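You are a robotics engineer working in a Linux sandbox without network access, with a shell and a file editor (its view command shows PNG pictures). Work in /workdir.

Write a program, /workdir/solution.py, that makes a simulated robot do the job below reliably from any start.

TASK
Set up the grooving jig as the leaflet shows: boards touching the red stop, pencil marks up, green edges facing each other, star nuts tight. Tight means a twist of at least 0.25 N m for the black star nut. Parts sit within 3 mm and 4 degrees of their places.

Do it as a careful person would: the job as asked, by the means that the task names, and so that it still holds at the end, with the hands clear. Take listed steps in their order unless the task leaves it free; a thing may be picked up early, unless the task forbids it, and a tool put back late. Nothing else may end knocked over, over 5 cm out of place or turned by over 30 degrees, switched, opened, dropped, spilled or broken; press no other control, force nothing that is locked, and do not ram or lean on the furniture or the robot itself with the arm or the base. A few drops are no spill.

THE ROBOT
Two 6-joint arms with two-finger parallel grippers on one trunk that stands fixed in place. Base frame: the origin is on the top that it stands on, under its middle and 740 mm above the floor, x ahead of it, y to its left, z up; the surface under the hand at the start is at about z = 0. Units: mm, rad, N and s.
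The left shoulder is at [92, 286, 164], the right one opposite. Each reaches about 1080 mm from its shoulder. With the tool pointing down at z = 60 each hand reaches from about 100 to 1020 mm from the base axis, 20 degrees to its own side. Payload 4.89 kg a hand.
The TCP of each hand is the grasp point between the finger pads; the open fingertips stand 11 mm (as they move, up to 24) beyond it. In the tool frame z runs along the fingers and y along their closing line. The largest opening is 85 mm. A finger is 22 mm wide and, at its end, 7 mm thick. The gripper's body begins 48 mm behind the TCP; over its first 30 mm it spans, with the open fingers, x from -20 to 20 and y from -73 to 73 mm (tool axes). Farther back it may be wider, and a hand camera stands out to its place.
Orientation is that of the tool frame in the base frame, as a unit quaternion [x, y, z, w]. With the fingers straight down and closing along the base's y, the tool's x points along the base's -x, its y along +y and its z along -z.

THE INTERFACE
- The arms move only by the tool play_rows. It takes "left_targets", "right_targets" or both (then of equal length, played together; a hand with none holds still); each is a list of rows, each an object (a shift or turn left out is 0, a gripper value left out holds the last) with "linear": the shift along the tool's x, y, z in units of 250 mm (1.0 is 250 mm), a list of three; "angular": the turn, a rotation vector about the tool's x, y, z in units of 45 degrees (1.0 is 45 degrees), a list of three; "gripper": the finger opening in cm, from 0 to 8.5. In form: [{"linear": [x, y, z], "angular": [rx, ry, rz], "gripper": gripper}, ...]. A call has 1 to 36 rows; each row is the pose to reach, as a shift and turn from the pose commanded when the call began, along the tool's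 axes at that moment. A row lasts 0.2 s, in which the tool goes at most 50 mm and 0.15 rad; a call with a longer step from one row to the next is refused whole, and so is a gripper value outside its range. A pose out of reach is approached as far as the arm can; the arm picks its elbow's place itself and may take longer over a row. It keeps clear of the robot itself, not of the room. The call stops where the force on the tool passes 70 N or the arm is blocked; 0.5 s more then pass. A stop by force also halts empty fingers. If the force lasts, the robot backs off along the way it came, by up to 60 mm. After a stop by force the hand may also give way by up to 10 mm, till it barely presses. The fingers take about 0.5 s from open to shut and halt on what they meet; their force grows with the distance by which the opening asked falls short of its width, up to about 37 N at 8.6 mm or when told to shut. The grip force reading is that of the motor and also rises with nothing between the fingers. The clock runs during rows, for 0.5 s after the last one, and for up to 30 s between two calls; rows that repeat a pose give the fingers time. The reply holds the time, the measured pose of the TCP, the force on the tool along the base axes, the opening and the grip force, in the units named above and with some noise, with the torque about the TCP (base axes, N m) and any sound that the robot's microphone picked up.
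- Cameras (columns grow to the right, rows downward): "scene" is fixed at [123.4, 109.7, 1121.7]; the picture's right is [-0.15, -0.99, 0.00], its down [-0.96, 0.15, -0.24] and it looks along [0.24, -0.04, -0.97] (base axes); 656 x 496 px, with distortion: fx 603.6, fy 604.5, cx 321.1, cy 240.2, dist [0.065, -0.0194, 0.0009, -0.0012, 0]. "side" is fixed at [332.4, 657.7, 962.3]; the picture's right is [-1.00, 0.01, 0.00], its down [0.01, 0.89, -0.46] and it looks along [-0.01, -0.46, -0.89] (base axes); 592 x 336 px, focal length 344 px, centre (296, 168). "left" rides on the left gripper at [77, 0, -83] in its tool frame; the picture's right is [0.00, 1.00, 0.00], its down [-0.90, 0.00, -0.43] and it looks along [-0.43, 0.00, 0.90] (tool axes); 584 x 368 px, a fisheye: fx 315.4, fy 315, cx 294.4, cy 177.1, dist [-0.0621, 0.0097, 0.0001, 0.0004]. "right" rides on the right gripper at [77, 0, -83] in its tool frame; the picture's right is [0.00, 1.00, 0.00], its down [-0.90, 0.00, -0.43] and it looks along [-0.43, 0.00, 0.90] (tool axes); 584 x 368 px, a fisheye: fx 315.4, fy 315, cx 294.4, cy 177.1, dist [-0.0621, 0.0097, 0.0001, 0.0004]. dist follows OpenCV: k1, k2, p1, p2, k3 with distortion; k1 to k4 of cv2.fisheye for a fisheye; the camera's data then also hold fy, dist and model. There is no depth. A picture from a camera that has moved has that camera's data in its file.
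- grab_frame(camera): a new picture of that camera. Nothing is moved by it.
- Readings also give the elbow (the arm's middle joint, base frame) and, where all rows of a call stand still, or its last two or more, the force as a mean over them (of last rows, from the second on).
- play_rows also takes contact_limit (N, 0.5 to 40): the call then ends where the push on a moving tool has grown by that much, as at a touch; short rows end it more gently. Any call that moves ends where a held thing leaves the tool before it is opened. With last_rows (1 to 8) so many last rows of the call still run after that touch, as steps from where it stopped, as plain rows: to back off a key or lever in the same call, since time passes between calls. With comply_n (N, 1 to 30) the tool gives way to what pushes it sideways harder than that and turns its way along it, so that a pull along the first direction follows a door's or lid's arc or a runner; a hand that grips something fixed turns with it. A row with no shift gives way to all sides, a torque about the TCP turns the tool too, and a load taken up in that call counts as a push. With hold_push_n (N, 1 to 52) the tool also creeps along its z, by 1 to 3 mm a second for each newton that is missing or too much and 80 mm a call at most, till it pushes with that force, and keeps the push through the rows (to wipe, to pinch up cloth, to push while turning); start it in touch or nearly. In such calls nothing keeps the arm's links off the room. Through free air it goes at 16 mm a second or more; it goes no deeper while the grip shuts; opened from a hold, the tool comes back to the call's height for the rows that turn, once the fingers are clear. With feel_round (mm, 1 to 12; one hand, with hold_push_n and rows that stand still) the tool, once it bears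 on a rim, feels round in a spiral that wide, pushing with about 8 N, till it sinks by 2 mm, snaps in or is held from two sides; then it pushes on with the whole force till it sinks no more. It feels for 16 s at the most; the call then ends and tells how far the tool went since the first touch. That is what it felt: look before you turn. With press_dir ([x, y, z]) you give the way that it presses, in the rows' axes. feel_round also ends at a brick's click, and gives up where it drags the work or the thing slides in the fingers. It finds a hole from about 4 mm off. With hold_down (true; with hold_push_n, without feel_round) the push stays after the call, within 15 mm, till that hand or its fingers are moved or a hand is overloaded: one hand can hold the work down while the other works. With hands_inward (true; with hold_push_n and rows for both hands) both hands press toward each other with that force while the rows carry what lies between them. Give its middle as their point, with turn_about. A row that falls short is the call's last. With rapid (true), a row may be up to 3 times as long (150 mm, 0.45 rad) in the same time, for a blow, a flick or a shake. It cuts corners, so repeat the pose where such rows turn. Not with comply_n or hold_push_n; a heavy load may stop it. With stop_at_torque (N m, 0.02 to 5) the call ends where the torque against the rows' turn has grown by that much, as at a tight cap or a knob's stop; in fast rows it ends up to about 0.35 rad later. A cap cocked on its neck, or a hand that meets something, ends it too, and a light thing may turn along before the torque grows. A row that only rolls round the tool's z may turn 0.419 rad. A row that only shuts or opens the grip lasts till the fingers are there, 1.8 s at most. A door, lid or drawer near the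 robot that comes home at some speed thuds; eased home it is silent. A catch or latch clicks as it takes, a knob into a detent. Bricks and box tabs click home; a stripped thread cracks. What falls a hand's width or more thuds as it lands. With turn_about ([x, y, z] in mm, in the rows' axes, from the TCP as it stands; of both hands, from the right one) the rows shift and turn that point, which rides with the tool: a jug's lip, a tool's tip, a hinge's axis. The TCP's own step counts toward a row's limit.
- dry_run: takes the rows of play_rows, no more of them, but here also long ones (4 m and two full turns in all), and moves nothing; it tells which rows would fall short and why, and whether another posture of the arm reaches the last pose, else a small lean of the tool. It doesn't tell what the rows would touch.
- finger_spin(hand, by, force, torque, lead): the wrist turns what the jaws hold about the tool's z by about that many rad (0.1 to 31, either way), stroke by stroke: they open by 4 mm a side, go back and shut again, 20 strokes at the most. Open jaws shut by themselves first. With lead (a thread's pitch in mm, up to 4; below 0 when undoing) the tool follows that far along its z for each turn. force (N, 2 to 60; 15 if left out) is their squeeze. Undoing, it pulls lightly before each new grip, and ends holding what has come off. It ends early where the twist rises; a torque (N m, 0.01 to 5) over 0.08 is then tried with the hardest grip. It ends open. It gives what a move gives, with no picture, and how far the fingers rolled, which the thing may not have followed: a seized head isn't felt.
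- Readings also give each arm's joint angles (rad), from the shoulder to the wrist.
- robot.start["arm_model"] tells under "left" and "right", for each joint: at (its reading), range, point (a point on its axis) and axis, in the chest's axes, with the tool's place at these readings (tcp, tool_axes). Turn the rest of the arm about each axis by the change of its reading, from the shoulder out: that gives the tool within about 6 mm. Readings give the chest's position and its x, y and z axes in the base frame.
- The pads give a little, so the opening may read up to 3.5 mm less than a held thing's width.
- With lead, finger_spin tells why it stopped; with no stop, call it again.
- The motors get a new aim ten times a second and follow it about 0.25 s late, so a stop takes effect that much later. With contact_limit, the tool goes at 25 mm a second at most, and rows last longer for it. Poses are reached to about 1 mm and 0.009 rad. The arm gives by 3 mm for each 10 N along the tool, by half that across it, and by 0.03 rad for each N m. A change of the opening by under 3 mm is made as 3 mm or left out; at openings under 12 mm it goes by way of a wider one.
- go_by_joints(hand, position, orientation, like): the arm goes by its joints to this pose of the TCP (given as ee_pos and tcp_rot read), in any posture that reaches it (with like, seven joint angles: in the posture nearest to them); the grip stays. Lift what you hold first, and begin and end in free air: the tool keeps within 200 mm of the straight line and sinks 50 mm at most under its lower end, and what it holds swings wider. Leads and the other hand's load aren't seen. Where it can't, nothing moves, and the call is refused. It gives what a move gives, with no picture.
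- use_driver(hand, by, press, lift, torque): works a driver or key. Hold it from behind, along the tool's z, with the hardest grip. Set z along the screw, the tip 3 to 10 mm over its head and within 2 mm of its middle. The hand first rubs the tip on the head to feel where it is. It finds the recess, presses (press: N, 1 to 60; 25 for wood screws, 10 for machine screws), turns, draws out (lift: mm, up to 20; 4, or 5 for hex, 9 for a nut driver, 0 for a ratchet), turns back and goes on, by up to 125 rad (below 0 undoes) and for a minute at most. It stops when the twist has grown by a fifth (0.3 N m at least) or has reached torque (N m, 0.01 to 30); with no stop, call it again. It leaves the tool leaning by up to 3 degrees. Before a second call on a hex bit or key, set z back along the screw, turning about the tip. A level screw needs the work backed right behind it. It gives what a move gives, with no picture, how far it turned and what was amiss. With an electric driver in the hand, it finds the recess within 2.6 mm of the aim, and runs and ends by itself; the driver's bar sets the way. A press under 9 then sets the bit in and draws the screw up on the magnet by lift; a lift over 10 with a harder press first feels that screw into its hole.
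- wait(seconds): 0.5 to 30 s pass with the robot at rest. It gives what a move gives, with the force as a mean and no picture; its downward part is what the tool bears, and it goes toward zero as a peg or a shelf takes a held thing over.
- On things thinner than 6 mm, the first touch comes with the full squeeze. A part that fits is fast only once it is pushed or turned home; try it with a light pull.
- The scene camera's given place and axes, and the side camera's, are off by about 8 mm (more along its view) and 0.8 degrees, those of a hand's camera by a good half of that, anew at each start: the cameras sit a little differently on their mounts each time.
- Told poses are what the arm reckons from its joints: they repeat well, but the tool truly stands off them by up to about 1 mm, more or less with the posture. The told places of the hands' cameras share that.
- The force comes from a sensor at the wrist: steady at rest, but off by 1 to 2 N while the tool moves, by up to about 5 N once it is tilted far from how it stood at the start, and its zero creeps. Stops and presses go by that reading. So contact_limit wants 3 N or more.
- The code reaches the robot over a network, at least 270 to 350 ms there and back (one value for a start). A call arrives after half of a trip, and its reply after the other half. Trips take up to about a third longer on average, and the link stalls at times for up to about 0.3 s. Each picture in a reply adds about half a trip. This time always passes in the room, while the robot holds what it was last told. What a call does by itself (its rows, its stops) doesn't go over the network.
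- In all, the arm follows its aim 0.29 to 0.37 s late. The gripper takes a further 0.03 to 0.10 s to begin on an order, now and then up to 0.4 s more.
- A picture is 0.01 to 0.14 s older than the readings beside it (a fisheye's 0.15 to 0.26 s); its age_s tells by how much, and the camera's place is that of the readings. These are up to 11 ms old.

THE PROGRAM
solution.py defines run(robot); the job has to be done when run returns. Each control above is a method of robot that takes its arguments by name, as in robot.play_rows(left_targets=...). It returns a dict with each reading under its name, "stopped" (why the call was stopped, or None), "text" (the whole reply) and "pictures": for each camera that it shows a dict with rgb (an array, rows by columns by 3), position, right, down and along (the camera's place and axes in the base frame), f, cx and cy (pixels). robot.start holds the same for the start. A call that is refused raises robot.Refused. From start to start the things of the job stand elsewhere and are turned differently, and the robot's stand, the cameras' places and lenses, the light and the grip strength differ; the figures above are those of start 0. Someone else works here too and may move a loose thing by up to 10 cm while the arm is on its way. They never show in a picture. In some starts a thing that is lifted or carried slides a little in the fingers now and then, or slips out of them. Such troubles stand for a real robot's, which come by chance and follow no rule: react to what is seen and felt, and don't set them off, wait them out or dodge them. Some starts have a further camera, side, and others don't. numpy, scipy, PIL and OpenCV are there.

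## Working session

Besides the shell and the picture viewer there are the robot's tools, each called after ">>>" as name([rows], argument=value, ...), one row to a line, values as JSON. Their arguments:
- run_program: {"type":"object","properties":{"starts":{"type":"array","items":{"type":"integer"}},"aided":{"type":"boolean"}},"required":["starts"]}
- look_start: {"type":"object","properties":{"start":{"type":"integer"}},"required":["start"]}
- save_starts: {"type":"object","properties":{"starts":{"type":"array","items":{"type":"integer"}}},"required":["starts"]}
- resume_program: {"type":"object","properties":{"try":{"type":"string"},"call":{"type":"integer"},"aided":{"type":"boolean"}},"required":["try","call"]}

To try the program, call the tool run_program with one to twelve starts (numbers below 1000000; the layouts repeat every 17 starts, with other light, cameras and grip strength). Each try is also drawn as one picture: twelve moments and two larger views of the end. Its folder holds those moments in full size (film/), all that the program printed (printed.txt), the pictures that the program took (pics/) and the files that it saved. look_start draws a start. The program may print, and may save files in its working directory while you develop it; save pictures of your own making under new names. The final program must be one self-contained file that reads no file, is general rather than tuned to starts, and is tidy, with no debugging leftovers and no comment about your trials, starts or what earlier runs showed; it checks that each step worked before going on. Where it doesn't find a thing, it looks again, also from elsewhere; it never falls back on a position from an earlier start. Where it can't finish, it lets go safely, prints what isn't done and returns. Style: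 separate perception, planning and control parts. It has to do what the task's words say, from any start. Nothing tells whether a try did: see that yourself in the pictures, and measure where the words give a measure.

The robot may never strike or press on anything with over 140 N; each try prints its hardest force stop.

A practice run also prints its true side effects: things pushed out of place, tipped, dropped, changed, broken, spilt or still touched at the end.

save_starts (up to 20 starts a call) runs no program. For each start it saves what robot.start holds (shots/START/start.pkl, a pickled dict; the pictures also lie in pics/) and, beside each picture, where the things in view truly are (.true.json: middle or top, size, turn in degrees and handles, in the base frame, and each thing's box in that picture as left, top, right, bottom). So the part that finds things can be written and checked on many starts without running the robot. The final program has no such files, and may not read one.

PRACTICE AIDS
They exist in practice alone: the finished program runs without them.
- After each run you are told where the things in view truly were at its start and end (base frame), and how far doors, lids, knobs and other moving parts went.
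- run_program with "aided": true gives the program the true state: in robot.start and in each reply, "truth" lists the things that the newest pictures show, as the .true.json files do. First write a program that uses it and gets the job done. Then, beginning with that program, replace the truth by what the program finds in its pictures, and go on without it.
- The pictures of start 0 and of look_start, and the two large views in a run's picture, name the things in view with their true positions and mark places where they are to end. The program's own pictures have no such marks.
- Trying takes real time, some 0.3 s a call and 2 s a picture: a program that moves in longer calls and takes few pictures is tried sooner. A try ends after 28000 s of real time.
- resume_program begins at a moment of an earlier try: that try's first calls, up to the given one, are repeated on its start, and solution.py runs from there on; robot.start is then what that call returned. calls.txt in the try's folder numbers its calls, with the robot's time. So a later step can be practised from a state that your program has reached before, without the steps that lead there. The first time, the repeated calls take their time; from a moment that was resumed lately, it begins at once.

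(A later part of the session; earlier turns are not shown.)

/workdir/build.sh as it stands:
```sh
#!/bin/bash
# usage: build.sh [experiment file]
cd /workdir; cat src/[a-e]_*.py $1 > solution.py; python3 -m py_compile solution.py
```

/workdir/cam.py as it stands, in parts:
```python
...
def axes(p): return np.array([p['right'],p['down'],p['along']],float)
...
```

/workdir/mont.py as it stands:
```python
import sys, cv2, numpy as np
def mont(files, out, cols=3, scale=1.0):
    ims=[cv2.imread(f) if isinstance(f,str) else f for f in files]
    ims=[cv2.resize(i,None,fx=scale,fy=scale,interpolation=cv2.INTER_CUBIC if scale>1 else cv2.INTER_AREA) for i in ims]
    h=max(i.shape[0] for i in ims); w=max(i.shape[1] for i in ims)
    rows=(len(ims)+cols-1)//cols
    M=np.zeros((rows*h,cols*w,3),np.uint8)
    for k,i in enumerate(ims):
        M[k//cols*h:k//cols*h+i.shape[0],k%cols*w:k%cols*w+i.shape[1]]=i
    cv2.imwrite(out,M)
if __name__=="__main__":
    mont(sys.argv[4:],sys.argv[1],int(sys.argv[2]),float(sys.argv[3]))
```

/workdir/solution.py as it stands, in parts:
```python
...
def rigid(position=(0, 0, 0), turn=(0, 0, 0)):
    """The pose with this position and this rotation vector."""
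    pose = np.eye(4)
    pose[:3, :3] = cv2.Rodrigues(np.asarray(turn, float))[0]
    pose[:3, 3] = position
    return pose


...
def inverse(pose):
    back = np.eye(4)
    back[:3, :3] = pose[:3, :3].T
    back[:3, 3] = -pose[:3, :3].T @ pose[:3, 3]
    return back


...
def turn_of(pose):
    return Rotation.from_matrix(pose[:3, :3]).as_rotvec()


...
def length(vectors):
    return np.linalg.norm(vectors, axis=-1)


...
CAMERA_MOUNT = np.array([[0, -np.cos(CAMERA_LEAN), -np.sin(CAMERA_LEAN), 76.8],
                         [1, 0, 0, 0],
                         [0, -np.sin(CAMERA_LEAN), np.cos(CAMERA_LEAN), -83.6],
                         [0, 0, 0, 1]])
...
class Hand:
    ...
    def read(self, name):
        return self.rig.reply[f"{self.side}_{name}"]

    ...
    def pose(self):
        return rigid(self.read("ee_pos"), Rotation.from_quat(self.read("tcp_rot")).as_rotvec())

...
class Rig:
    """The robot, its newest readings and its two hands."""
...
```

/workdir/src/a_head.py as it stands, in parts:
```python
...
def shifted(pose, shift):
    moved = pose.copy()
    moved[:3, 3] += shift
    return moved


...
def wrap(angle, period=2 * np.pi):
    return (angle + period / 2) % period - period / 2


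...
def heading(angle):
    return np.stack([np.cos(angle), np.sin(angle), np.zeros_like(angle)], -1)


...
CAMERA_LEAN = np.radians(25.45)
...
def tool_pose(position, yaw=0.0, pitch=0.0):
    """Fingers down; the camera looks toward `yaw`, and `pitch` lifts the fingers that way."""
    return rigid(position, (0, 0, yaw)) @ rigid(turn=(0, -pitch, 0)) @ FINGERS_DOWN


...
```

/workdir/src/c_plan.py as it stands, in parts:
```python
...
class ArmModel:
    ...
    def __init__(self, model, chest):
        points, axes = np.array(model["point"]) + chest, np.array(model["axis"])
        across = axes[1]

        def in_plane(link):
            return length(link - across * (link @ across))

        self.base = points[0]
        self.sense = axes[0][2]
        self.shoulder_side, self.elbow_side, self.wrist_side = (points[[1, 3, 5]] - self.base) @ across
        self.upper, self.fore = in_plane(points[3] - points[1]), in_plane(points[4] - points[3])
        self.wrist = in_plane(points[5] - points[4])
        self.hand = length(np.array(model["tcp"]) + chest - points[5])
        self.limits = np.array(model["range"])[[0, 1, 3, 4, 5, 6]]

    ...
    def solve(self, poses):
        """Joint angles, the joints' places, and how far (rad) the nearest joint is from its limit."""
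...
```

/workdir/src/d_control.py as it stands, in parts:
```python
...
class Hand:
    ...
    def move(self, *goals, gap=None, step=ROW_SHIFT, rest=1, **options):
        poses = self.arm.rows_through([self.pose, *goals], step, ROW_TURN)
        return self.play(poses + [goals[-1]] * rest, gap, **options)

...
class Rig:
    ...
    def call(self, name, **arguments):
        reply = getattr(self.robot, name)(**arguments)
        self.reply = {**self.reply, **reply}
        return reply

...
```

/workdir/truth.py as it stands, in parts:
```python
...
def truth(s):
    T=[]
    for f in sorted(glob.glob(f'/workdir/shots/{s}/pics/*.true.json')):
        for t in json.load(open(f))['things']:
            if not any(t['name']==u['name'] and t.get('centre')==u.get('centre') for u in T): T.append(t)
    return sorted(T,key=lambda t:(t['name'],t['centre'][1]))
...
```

```bash
cd /workdir; python3 - <<'E'
import re
s=open('src/c_plan.py').read()
s=s.replace('''        self.wrist = in_plane(points[5] - points[4])
        self.hand = length(np.array(model["tcp"]) + chest - points[5])
''','''        self.wrist = abs((points[6] - points[5]) @ axes[5])
        self.hand = abs((np.array(model["tcp"]) + chest - points[5]) @ axes[6])
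''')
open('src/c_plan.py','w').write(s)
E
./build.sh; python3 - <<'E'
from solution import *
import pickle,re
np.set_printoptions(precision=4,suppress=True,linewidth=200)
st=pickle.load(open('shots/0/start.pkl','rb'))
class R: start=st
rig=Rig(R)
for h in rig.hands:
    j,pl,room=h.arm.solve(h.pose[None]); print(h.arm.wrist,h.arm.hand,j,h.read('joint angles'),pl['elbow'],h.read('elbow'),room)
A=[]
for p,l in zip(pickle.load(open('runs/004_start0/pics.pkl','rb')),open('runs/004_start0/printed.txt')):
    g=re.findall(r'\[[^\]]*\]',l); T=rigid(eval(g[1]),Rotation.from_quat(eval(g[2])).as_rotvec())
    C=np.eye(4); C[:3]=np.array([p['right'],p['down'],p['along'],p['position']]).T
    D=inverse(T)@C@inverse(CAMERA_MOUNT); A.append(np.r_[D[:3,3],turn_of(D)])
A=np.array(A);print(A.mean(0),A.std(0)); print(p['read'])
E
```

```text
100.03740000000003 242.04208999999997 [[-0.2367  0.124   1.5077  1.6317  1.5708 -0.2367]] [-0.237, 0.124, 0.0, 1.506, 1.63, 1.571, -0.236] [[112.7516 425.5593 585.9092]] [113.1, 426.1, 586.0] [1.2577]
99.96816999999999 242.11049000000006 [[0.3661 0.3467 1.3511 1.6958 1.5701 0.3661]] [0.367, 0.347, 0.0, 1.351, 1.696, 1.571, 0.367] [[ 192.3471 -361.7483  563.91  ]] [192.1, -361.9, 564.0] [1.1011]
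[ 0.4118 -0.0733  0.3151 -0.0004 -0.0007  0.0016] [0.188  0.1632 0.1113 0.0011 0.0016 0.001 ]
{'stopped': None, 'text': 'taken', 'taken': '', 'truth': [{'name': 'penciled maple board', 'centre': [349.0, 324.0, 8.0], 'size': [320.0, 52.0, 16.0], 'yaw': 0.0, 'tilt': 0, 'foot_top_z': [0.0, 16.0]}, {'name': 'walnut fence strip', 'centre': [348.0, 533.0, 8.0], 'size': [240.0, 36.0, 16.0], 'yaw': -5.0, 'tilt': 0, 'foot_top_z': [0.0, 16.0]}, {'name': 'green-edged guide rail', 'centre': [292.0, -215.0, 6.0], 'size': [40.0, 192.0, 12.0], 'yaw': 85.0, 'tilt': 0, 'foot_top_z': [0.0, 12.0]}, {'name': 'penciled maple board', 'centre': [363.0, 416.0, 8.0], 'size': [320.0, 52.0, 16.0], 'yaw': -2.0, 'tilt': 0, 'foot_top_z': [0.0, 16.0]}, {'name': 'walnut fence strip', 'centre': [297.0, -145.0, 8.0], 'size': [240.0, 36.0, 16.0], 'yaw': 2.0, 'tilt': 0, 'foot_top_z': [0.0, 16.0]}, {'name': 'green-edged guide rail', 'centre': [268.0, -301.0, 6.0], 'size': [40.0, 192.0, 12.0], 'yaw': -84.0, 'tilt': 0, 'foot_top_z': [0.0, 12.0]}, {'name': 'wide washer', 'centre': [495.0, 146.0, 18.0], 'size': [24.0, 24.0, 2.0], 'yaw': -90.0, 'tilt': 0, 'foot_top_z': [17.0, 19.0]}, {'name': 'wide washer', 'centre': [495.0, 102.0, 18.0], 'size': [24.0, 24.0, 2.0], 'yaw': -90.0, 'tilt': 0, 'foot_top_z': [17.0, 19.0]}, {'name': 'wide washer', 'centre': [495.0, 58.0, 18.0], 'size': [24.0, 24.0, 2.0], 'yaw': -90.0, 'tilt': 0, 'foot_top_z': [17.0, 19.0]}, {'name': 'wide washer', 'centre': [495.0, 14.0, 18.0], 'size': [24.0, 24.0, 2.0], 'yaw': -90.0, 'tilt': 0, 'foot_top_z': [17.0, 19.0]}, {'name': 'black star nut', 'centre': [495.0, 258.0, 22.0], 'size': [39.0, 39.0, 25.0], 'yaw': -90.0, 'tilt': 0, 'foot_top_z': [9.0, 34.0]}, {'name': 'black star nut', 'centre': [544.0, 157.0, 13.0], 'size': [39.0, 39.0, 25.0], 'yaw':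 -175.0, 'tilt': 0, 'foot_top_z': [0.0, 25.0]}, {'name': 'black star nut', 'centre': [226.0, -359.0, 13.0], 'size': [39.0, 39.0, 25.0], 'yaw': 172.0, 'tilt': 0, 'foot_top_z': [0.0, 25.0]}, {'name': 'black star nut', 'centre': [462.0, -241.0, 13.0], 'size': [39.0, 39.0, 25.0], 'yaw': 145.0, 'tilt': 180, 'foot_top_z': [0.0, 25.0]}, {'name': 'hardware board', 'centre': [495.0, 80.0, 9.0], 'size': [400.0, 52.0, 17.0], 'yaw': -90.0, 'tilt': 0, 'foot_top_z': [0.0, 17.0]}, {'name': 'grooving jig leaflet', 'centre': [679.0, 80.0, 133.0], 'size': [420.0, 193.0, 265.0], 'yaw': -90.0, 'tilt': 0, 'foot_top_z': [0.0, 265.0]}]}
```

```bash
cd /workdir; cat > exp1.py <<'E'

import pickle
def run(robot):
    rig=Rig(robot); L,R=rig.hands; P=[]; truth={}
    log=open('log.txt','w')
    def snap(h,tag):
        r=rig.call('grab_frame',camera=h.side); p=r['pictures'][h.side]
        p.update(tag=tag,hand=h.side,read={k:v for k,v in rig.reply.items() if k not in('pictures','truth','text')}); P.append(p)
        for t in r['truth']: truth[(t['name'],tuple(t['centre']))]=t
    def go(h,T,**k):
        s=h.move(T,**k)
        if s: print('STOP',h.side,T[:3,3],s)
    park={L:tool_pose((300,720,400),0.8),R:tool_pose((300,-720,400),-0.8)}
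    for h,s in ((L,1),(R,-1)):
        go(h,shifted(h.pose,(-60,0,50)))
        go(h,park[h])
    for h,s in ((L,1),(R,-1)):
        for y in (430,130):
            go(h,tool_pose((380,s*y,370),0,-CAMERA_LEAN)); snap(h,'survey')
        go(h,park[h])
    hb=[t for t in truth.values() if t['name']=='hardware board'][0]['centre']
    J=np.array([hb[0]-170,hb[1],0])
    nuts=[np.array(t['centre']) for t in truth.values() if 'nut' in t['name']]
    parts=[t for t in truth.values() if any(w in t['name'] for w in('maple','strip','rail'))]
    for h,s in ((L,1),(R,-1)):
        for d,yaw,pitch in [((30,0,230),0,-25),((-30,0,140),0,0),((0,-30,165),90,0),((0,20,95),90,0),((0,30,165),-90,0),((0,-20,95),-90,0)]:
            T=tool_pose(J+d,np.radians(yaw),np.radians(pitch))
            if h.arm.solve(T[None])[2][0]<0.1: continue
            if not P[-1]['tag']=='cal' or P[-1]['hand']!=h.side: go(h,tool_pose(J+(30,0,300)))
            go(h,T); snap(h,'cal')
        for n in nuts:
            if (n[1]>J[1])!=(s>0) or length(n[:2]-h.arm.base[:2])<260: continue
            go(h,shifted(h.pose,(0,0,150-h.pose[2,3])))
            go(h,tool_pose((n[0],n[1],150)))
            for yaw,back,z in ((0,0,75),(70,0,75),(-70,0,75),(0,-70,85)):
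                T=tool_pose((n[0]-back,n[1],z),np.radians(yaw))
                if back and n[0]>480: T=tool_pose((n[0],n[1]+s*70,z),s*np.pi/2)
                if h.arm.solve(T[None])[2][0]<0.1: continue
                go(h,T); snap(h,'nut')
        go(h,shifted(h.pose,(0,0,200-h.pose[2,3])))
        for t in parts:
            n=np.array(t['centre'])
            if (n[1]>J[1])!=(s>0) or length(n[:2]-h.arm.base[:2])<290: continue
            yaw=wrap(np.radians(t['yaw']+(90 if 'rail' in t['name'] else 0)),np.pi)
            go(h,tool_pose(n*(1,1,0)+(0,0,200)+30*heading(yaw),yaw,-CAMERA_LEAN)); snap(h,'part')
        go(h,shifted(h.pose,(0,0,300-h.pose[2,3])))
        go(h,park[h])
    pickle.dump((P,list(truth.values())),open('pics.pkl','wb'))
E
./build.sh exp1.py
```

```text
(no output)
```

>>> run_program(starts=[1,7,8,9], aided=true)

```text
start 1: the program crashed; ended at 33 s after 14 calls; force stops 0; side effects: none; picture: runs/005_start1/film.png
truly, at the start (base frame, mm): penciled maple board middle [358.0, 136.0, 8.0], turned -5.0 degrees; walnut fence strip middle [269.0, 339.0, 8.0], turned -3.0 degrees; green-edged guide rail middle [391.0, -412.0, 6.0], turned -85.0 degrees; penciled maple board middle [371.0, 223.0, 8.0], turned 0.0 degrees; walnut fence strip middle [284.0, -341.0, 8.0], turned 0.0 degrees; green-edged guide rail middle [186.0, -538.0, 6.0], turned 101.0 degrees; wide washer middle [504.0, -59.0, 18.0], turned -86.0 degrees; wide washer middle [507.0, -103.0, 18.0], turned -86.0 degrees; wide washer middle [510.0, -147.0, 18.0], turned -86.0 degrees; wide washer middle [513.0, -191.0, 18.0], turned -86.0 degrees; black star nut middle [554.0, 44.0, 19.0], turned 87.0 degrees; black star nut middle [456.0, -99.0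, 15.0], turned 34.0 degrees; black star nut middle [525.0, -406.0, 13.0], turned -177.0 degrees; black star nut middle [239.0, -408.0, 13.0], turned 90.0 degrees; grooving jig leaflet middle [672.0, -117.0, 133.0], turned -91.0 degrees; hardware board middle [508.0, -125.0, 9.0], turned -86.0 degrees
truly, at the end (base frame, mm): penciled maple board middle [358.0, 136.0, 8.0], turned -5.0 degrees; walnut fence strip middle [269.0, 339.0, 8.0], turned -3.0 degrees; green-edged guide rail middle [391.0, -412.0, 6.0], turned -85.0 degrees; penciled maple board middle [371.0, 223.0, 8.0], turned 0.0 degrees; walnut fence strip middle [284.0, -341.0, 8.0], turned 0.0 degrees; green-edged guide rail middle [186.0, -538.0, 6.0], turned 101.0 degrees; wide washer middle [504.0, -59.0, 18.0], turned -86.0 degrees; wide washer middle [507.0, -103.0, 18.0], turned -86.0 degrees; wide washer middle [510.0, -147.0, 18.0], turned -86.0 degrees; wide washer middle [513.0, -191.0, 18.0], turned -86.0 degrees; black star nut middle [554.0, 44.0, 19.0], turned 87.0 degrees; black star nut middle [456.0, -99.0, 15.0], turned 34.0 degrees; black star nut middle [525.0, -406.0, 13.0], turned -177.0 degrees; black star nut middle [239.0, -408.0, 13.0], turned 90.0 degrees; pointed walnut brace middle [283.0, 727.0, 15.0], turned 0.0 degrees; pointed walnut brace middle [283.0, 760.0, 15.0], turned 0.0 degrees
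Traceback (most recent call last):
  File "solution.py", line 347, in run
    hb=[t for t in truth.values() if t['name']=='hardware board'][0]['centre']
       ~~~~~~~~~~~~~~~~~~~~~~~~~~~~~~~~~~~~~~~~~~~~~~~~~~~~~~~~~~^^^
IndexError: list index out of range

start 7: the program crashed; ended at 33 s after 14 calls; force stops 0; side effects: none; picture: runs/005_start7/film.png
truly, at the start (base frame, mm): penciled maple board middle [370.0, 143.0, 8.0], turned 0.0 degrees; walnut fence strip middle [316.0, 362.0, 8.0], turned 158.0 degrees; green-edged guide rail middle [328.0, -415.0, 6.0], turned 86.0 degrees; penciled maple board middle [373.0, 222.0, 8.0], turned 1.0 degrees; walnut fence strip middle [333.0, -350.0, 8.0], turned 3.0 degrees; green-edged guide rail middle [452.0, -551.0, 6.0], turned 67.0 degrees; wide washer middle [520.0, -67.0, 18.0], turned -88.0 degrees; wide washer middle [522.0, -111.0, 18.0], turned -88.0 degrees; wide washer middle [524.0, -155.0, 18.0], turned -88.0 degrees; wide washer middle [525.0, -199.0, 18.0], turned -88.0 degrees; black star nut middle [532.0, 55.0, 22.0], turned -55.0 degrees; black star nut middle [457.0, 65.0, 15.0], turned -68.0 degrees; black star nut middle [457.0, -276.0, 15.0], turned 58.0 degrees; black star nut middle [450.0, -135.0, 15.0], turned -175.0 degrees; grooving jig leaflet middle [679.0, -120.0, 133.0], turned -90.0 degrees; hardware board middle [523.0, -133.0, 9.0], turned -88.0 degrees
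truly, at the end (base frame, mm): penciled maple board middle [370.0, 143.0, 8.0], turned 0.0 degrees; walnut fence strip middle [316.0, 362.0, 8.0], turned 158.0 degrees; green-edged guide rail middle [328.0, -415.0, 6.0], turned 86.0 degrees; penciled maple board middle [373.0, 222.0, 8.0], turned 1.0 degrees; walnut fence strip middle [333.0, -350.0, 8.0], turned 3.0 degrees; green-edged guide rail middle [452.0, -551.0, 6.0], turned 67.0 degrees; wide washer middle [520.0, -67.0, 18.0], turned -88.0 degrees; wide washer middle [522.0, -111.0, 18.0], turned -88.0 degrees; wide washer middle [524.0, -155.0, 18.0], turned -88.0 degrees; wide washer middle [525.0, -199.0, 18.0], turned -88.0 degrees; black star nut middle [532.0, 55.0, 22.0], turned -55.0 degrees; black star nut middle [457.0, 65.0, 15.0], turned -68.0 degrees; black star nut middle [457.0, -276.0, 15.0], turned 58.0 degrees; black star nut middle [450.0, -135.0, 15.0], turned -175.0 degrees; pointed walnut brace middle [283.0, 727.0, 15.0], turned 0.0 degrees; pointed walnut brace middle [283.0, 760.0, 15.0], turned 0.0 degrees
Traceback (most recent call last):
  File "solution.py", line 347, in run
    hb=[t for t in truth.values() if t['name']=='hardware board'][0]['centre']
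       ~~~~~~~~~~~~~~~~~~~~~~~~~~~~~~~~~~~~~~~~~~~~~~~~~~~~~~~~~~^^^
IndexError: list index out of range

start 8: the program ran to its end; ended at 251 s after 122 calls; force stops 0; side effects: none; picture: runs/005_start8/film.png
truly, at the start (base frame, mm): penciled maple board middle [272.0, 179.0, 8.0], turned 4.0 degrees; walnut fence strip middle [374.0, 404.0, 8.0], turned -26.0 degrees; green-edged guide rail middle [266.0, -370.0, 6.0], turned 88.0 degrees; penciled maple board middle [311.0, 261.0, 8.0], turned 1.0 degrees; walnut fence strip middle [134.0, -286.0, 8.0], turned 170.0 degrees; green-edged guide rail middle [281.0, -439.0, 6.0], turned 85.0 degrees; wide washer middle [434.0, -17.0, 18.0], turned -90.0 degrees; wide washer middle [434.0, -61.0, 18.0], turned -90.0 degrees; wide washer middle [435.0, -105.0, 18.0], turned -90.0 degrees; wide washer middle [435.0, -149.0, 18.0], turned -90.0 degrees; black star nut middle [404.0, 94.0, 21.0], turned 30.0 degrees; black star nut middle [369.0, -280.0, 15.0], turned -15.0 degrees; black star nut middle [474.0, -223.0, 15.0], turned 126.0 degrees; black star nut middle [427.0, -361.0, 13.0], turned -41.0 degrees; grooving jig leaflet middle [627.0, -136.0, 133.0], turned -89.0 degrees; hardware board middle [434.0, -83.0, 9.0], turned -90.0 degrees
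truly, at the end (base frame, mm): penciled maple board middle [272.0, 179.0, 8.0], turned 4.0 degrees; walnut fence strip middle [374.0, 404.0, 8.0], turned -26.0 degrees; green-edged guide rail middle [266.0, -370.0, 6.0], turned 88.0 degrees; penciled maple board middle [311.0, 261.0, 8.0], turned 1.0 degrees; walnut fence strip middle [134.0, -286.0, 8.0], turned 170.0 degrees; green-edged guide rail middle [281.0, -439.0, 6.0], turned 85.0 degrees; wide washer middle [434.0, -17.0, 18.0], turned -90.0 degrees; wide washer middle [434.0, -61.0, 18.0], turned -90.0 degrees; wide washer middle [435.0, -105.0, 18.0], turned -90.0 degrees; wide washer middle [435.0, -149.0, 18.0], turned -90.0 degrees; black star nut middle [404.0, 94.0, 21.0], turned 30.0 degrees; black star nut middle [369.0, -280.0, 15.0], turned -15.0 degrees; black star nut middle [474.0, -223.0, 15.0], turned 126.0 degrees; black star nut middle [427.0, -361.0, 13.0], turned -41.0 degrees; pointed walnut brace middle [337.0, 777.0, 15.0], turned 0.0 degrees; pointed walnut brace middle [233.0, 777.0, 15.0], turned 0.0 degrees

start 9: the program ran to its end; ended at 204 s after 106 calls; force stops 0; side effects: none; picture: runs/005_start9/film.png
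truly, at the start (base frame, mm): penciled maple board middle [260.0, 242.0, 8.0], turned -1.0 degrees; walnut fence strip middle [286.0, 492.0, 8.0], turned 5.0 degrees; green-edged guide rail middle [250.0, -351.0, 6.0], turned 95.0 degrees; penciled maple board middle [309.0, 358.0, 8.0], turned -1.0 degrees; walnut fence strip middle [158.0, -237.0, 8.0], turned -10.0 degrees; green-edged guide rail middle [321.0, -438.0, 6.0], turned 82.0 degrees; wide washer middle [395.0, 46.0, 18.0], turned -90.0 degrees; wide washer middle [395.0, 2.0, 18.0], turned -90.0 degrees; wide washer middle [395.0, -42.0, 18.0], turned -90.0 degrees; wide washer middle [395.0, -86.0, 18.0], turned -90.0 degrees; black star nut middle [358.0, 172.0, 13.0], turned 13.0 degrees; black star nut middle [395.0, 94.0, 22.0], turned -90.0 degrees; black star nut middle [400.0, -308.0, 13.0], turned -10.0 degrees; black star nut middle [432.0, -140.0, 15.0], turned 57.0 degrees; grooving jig leaflet middle [570.0, -33.0, 133.0], turned -92.0 degrees; hardware board middle [395.0, -20.0, 9.0], turned -90.0 degrees
truly, at the end (base frame, mm): penciled maple board middle [260.0, 242.0, 8.0], turned -1.0 degrees; walnut fence strip middle [286.0, 492.0, 8.0], turned 5.0 degrees; green-edged guide rail middle [250.0, -351.0, 6.0], turned 95.0 degrees; penciled maple board middle [309.0, 358.0, 8.0], turned -1.0 degrees; walnut fence strip middle [158.0, -237.0, 8.0], turned -10.0 degrees; green-edged guide rail middle [321.0, -438.0, 6.0], turned 82.0 degrees; wide washer middle [395.0, 46.0, 18.0], turned -90.0 degrees; wide washer middle [395.0, 2.0, 18.0], turned -90.0 degrees; wide washer middle [395.0, -42.0, 18.0], turned -90.0 degrees; wide washer middle [395.0, -86.0, 18.0], turned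 -90.0 degrees; black star nut middle [358.0, 172.0, 13.0], turned 13.0 degrees; black star nut middle [395.0, 94.0, 22.0], turned -90.0 degrees; black star nut middle [400.0, -308.0, 13.0], turned -10.0 degrees; black star nut middle [432.0, -140.0, 15.0], turned 57.0 degrees; pointed walnut brace middle [287.0, 827.0, 15.0], turned 0.0 degrees; pointed walnut brace middle [287.0, 860.0, 15.0], turned 0.0 degrees
```

```bash
cd /workdir; ls -la --time-style=full-iso runs/*/pics.pkl
```

```text
-rw-r--r-- 1 agent agent  9678119 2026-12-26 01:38:47.143355597 +0000 runs/002_start0/pics.pkl
-rw-r--r-- 1 agent agent  3871346 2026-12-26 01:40:31.031501267 +0000 runs/003_start0/pics.pkl
-rw-r--r-- 1 agent agent  7771321 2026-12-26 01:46:30.375377743 +0000 runs/004_start0/pics.pkl
-rw-r--r-- 1 agent agent 30364120 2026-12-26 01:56:13.503405620 +0000 runs/005_start8/pics.pkl
-rw-r--r-- 1 agent agent 25842432 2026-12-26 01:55:35.439403800 +0000 runs/005_start9/pics.pkl
```

```bash
cd /workdir
python3 -c "
import pickle,cv2,numpy as np
from mont import mont
P,T=pickle.load(open('runs/005_start8/pics.pkl','rb'))
print([(p['tag'],p['hand'][0]) for p in P])
mont([p['rgb'][:,:,::-1] for p in P if p['tag']=='survey'],'v/a.png',2,1.5)
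mont([p['rgb'][40:280,170:420,::-1] for p in P if p['tag']=='nut'],'v/b.png',4,1.6)
"; cat runs/005_start8/printed.txt runs/005_start9/printed.txt
```

```text
[('survey', 'l'), ('survey', 'l'), ('survey', 'r'), ('survey', 'r'), ('cal', 'l'), ('cal', 'l'), ('cal', 'l'), ('cal', 'l'), ('cal', 'l'), ('cal', 'l'), ('nut', 'l'), ('nut', 'l'), ('nut', 'l'), ('nut', 'l'), ('nut', 'l'), ('nut', 'l'), ('nut', 'l'), ('nut', 'l'), ('nut', 'l'), ('nut', 'l'), ('nut', 'l'), ('nut', 'l'), ('nut', 'l'), ('nut', 'l'), ('nut', 'l'), ('nut', 'l'), ('part', 'l'), ('part', 'l'), ('part', 'l'), ('cal', 'r'), ('cal', 'r'), ('cal', 'r'), ('cal', 'r'), ('cal', 'r'), ('cal', 'r'), ('nut', 'r'), ('nut', 'r'), ('nut', 'r'), ('nut', 'r'), ('nut', 'r'), ('nut', 'r'), ('nut', 'r'), ('nut', 'r'), ('nut', 'r'), ('nut', 'r'), ('nut', 'r'), ('nut', 'r')]
```

View /workdir/v/a.png

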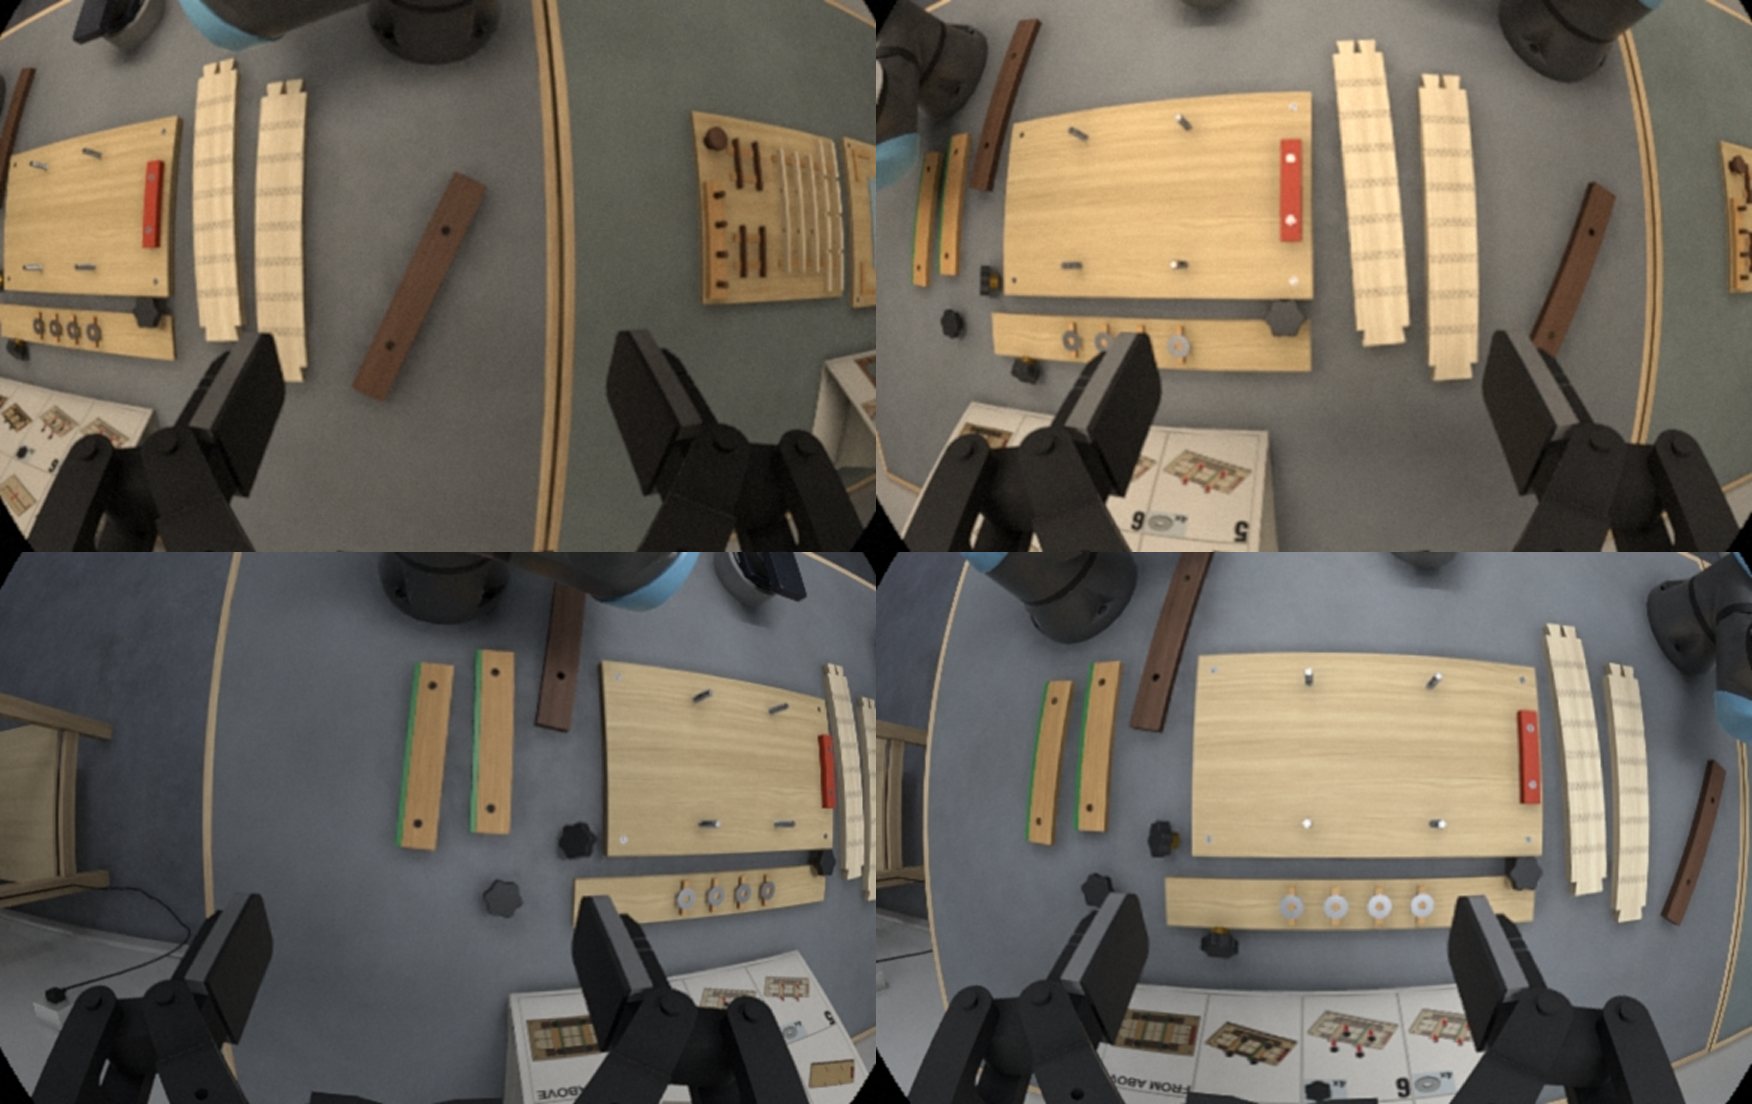

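View /workdir/v/b.png

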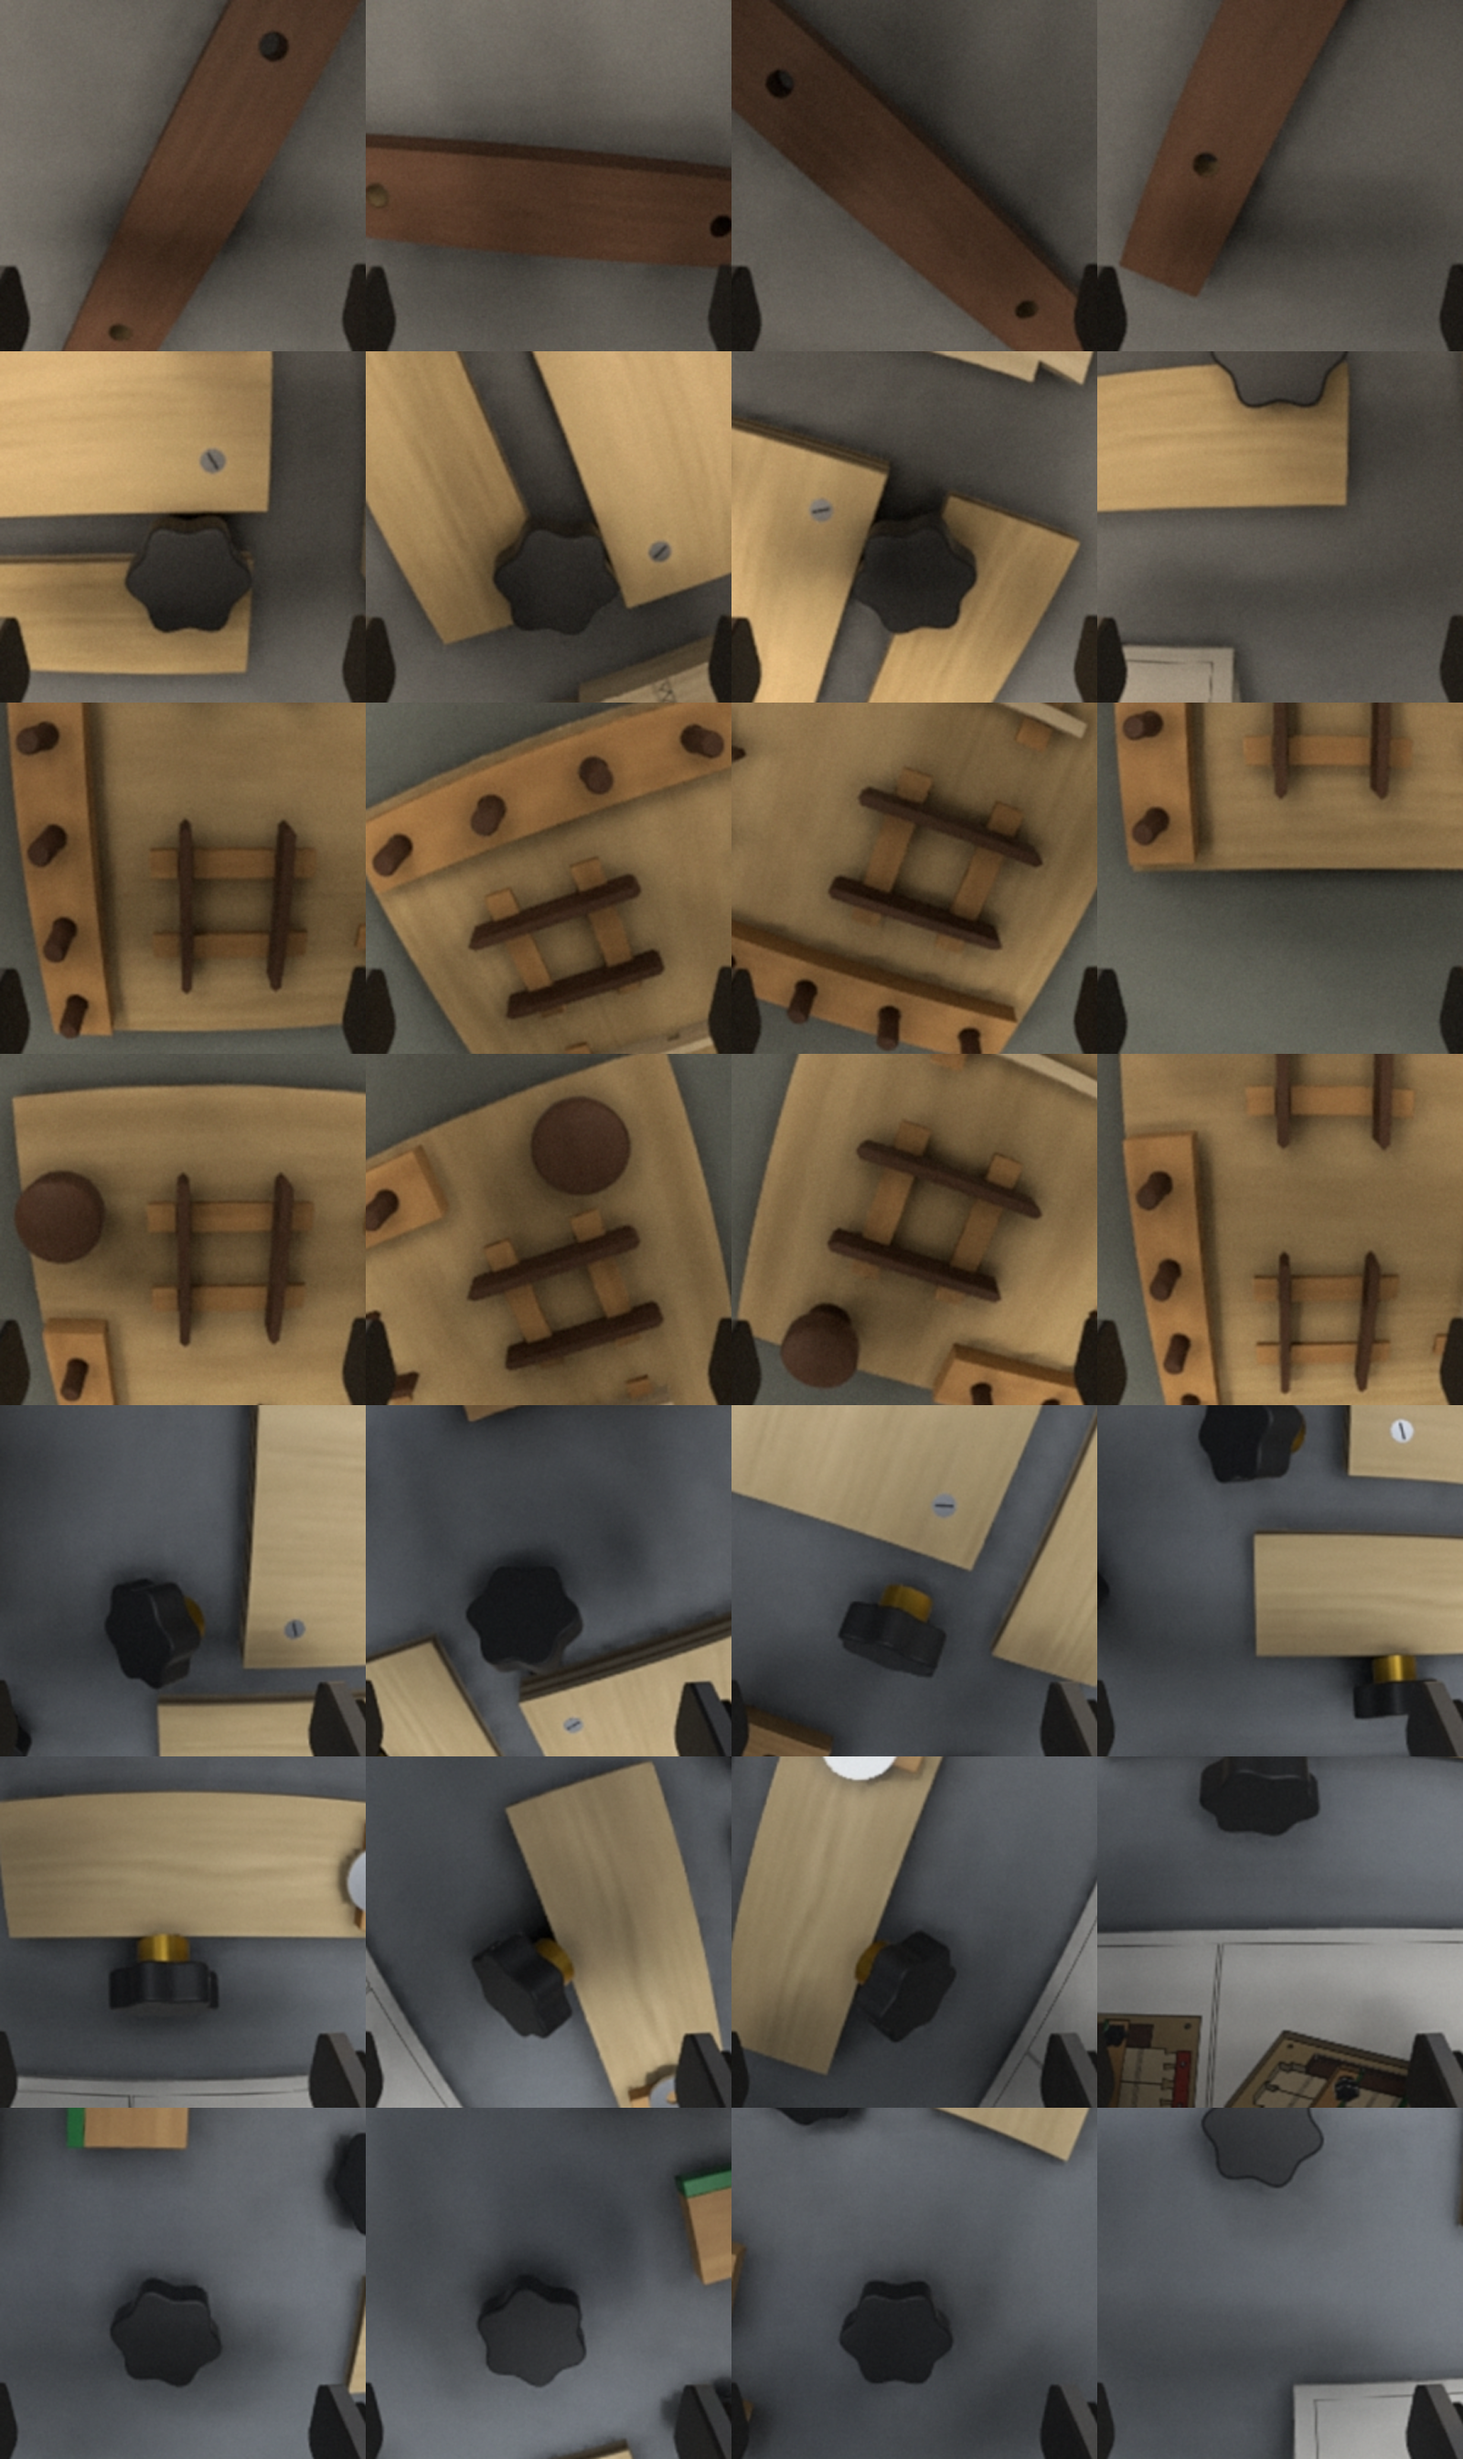

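```bash
cd /workdir; python3 - <<'E'
s=open('exp1.py').read()
s=s.replace("'nut' in t['name']","'star nut' in t['name']").replace("truth={}","truth={(t['name'],tuple(t['centre'])):t for t in robot.start['truth']}")
s=s.replace("""for y in (430,130):
            go(h,tool_pose((380,s*y,370),0,-CAMERA_LEAN))""","""for x,y in ((330,470),(420,150)):
            go(h,tool_pose((x,s*y,370),0,-CAMERA_LEAN))""")
s=s.replace("((0,0,75),(70,0,75),(-70,0,75),(0,-70,85))","((0,0,75),(70,0,75),(-70,0,75))")
s=s.replace("""    hb=[t for t in truth.values() if t['name']=='hardware board'][0]['centre']""","""    hb=np.mean([t['centre'] for t in truth.values() if t['name']=='wide washer'],0)""")
s=s.replace("    J=np.array","    truth={k:v for k,v in truth.items() if v['centre'][1]<680}\n    J=np.array")
open('exp1.py','w').write(s)
E
./build.sh exp1.py
```

```text
(no output)
```

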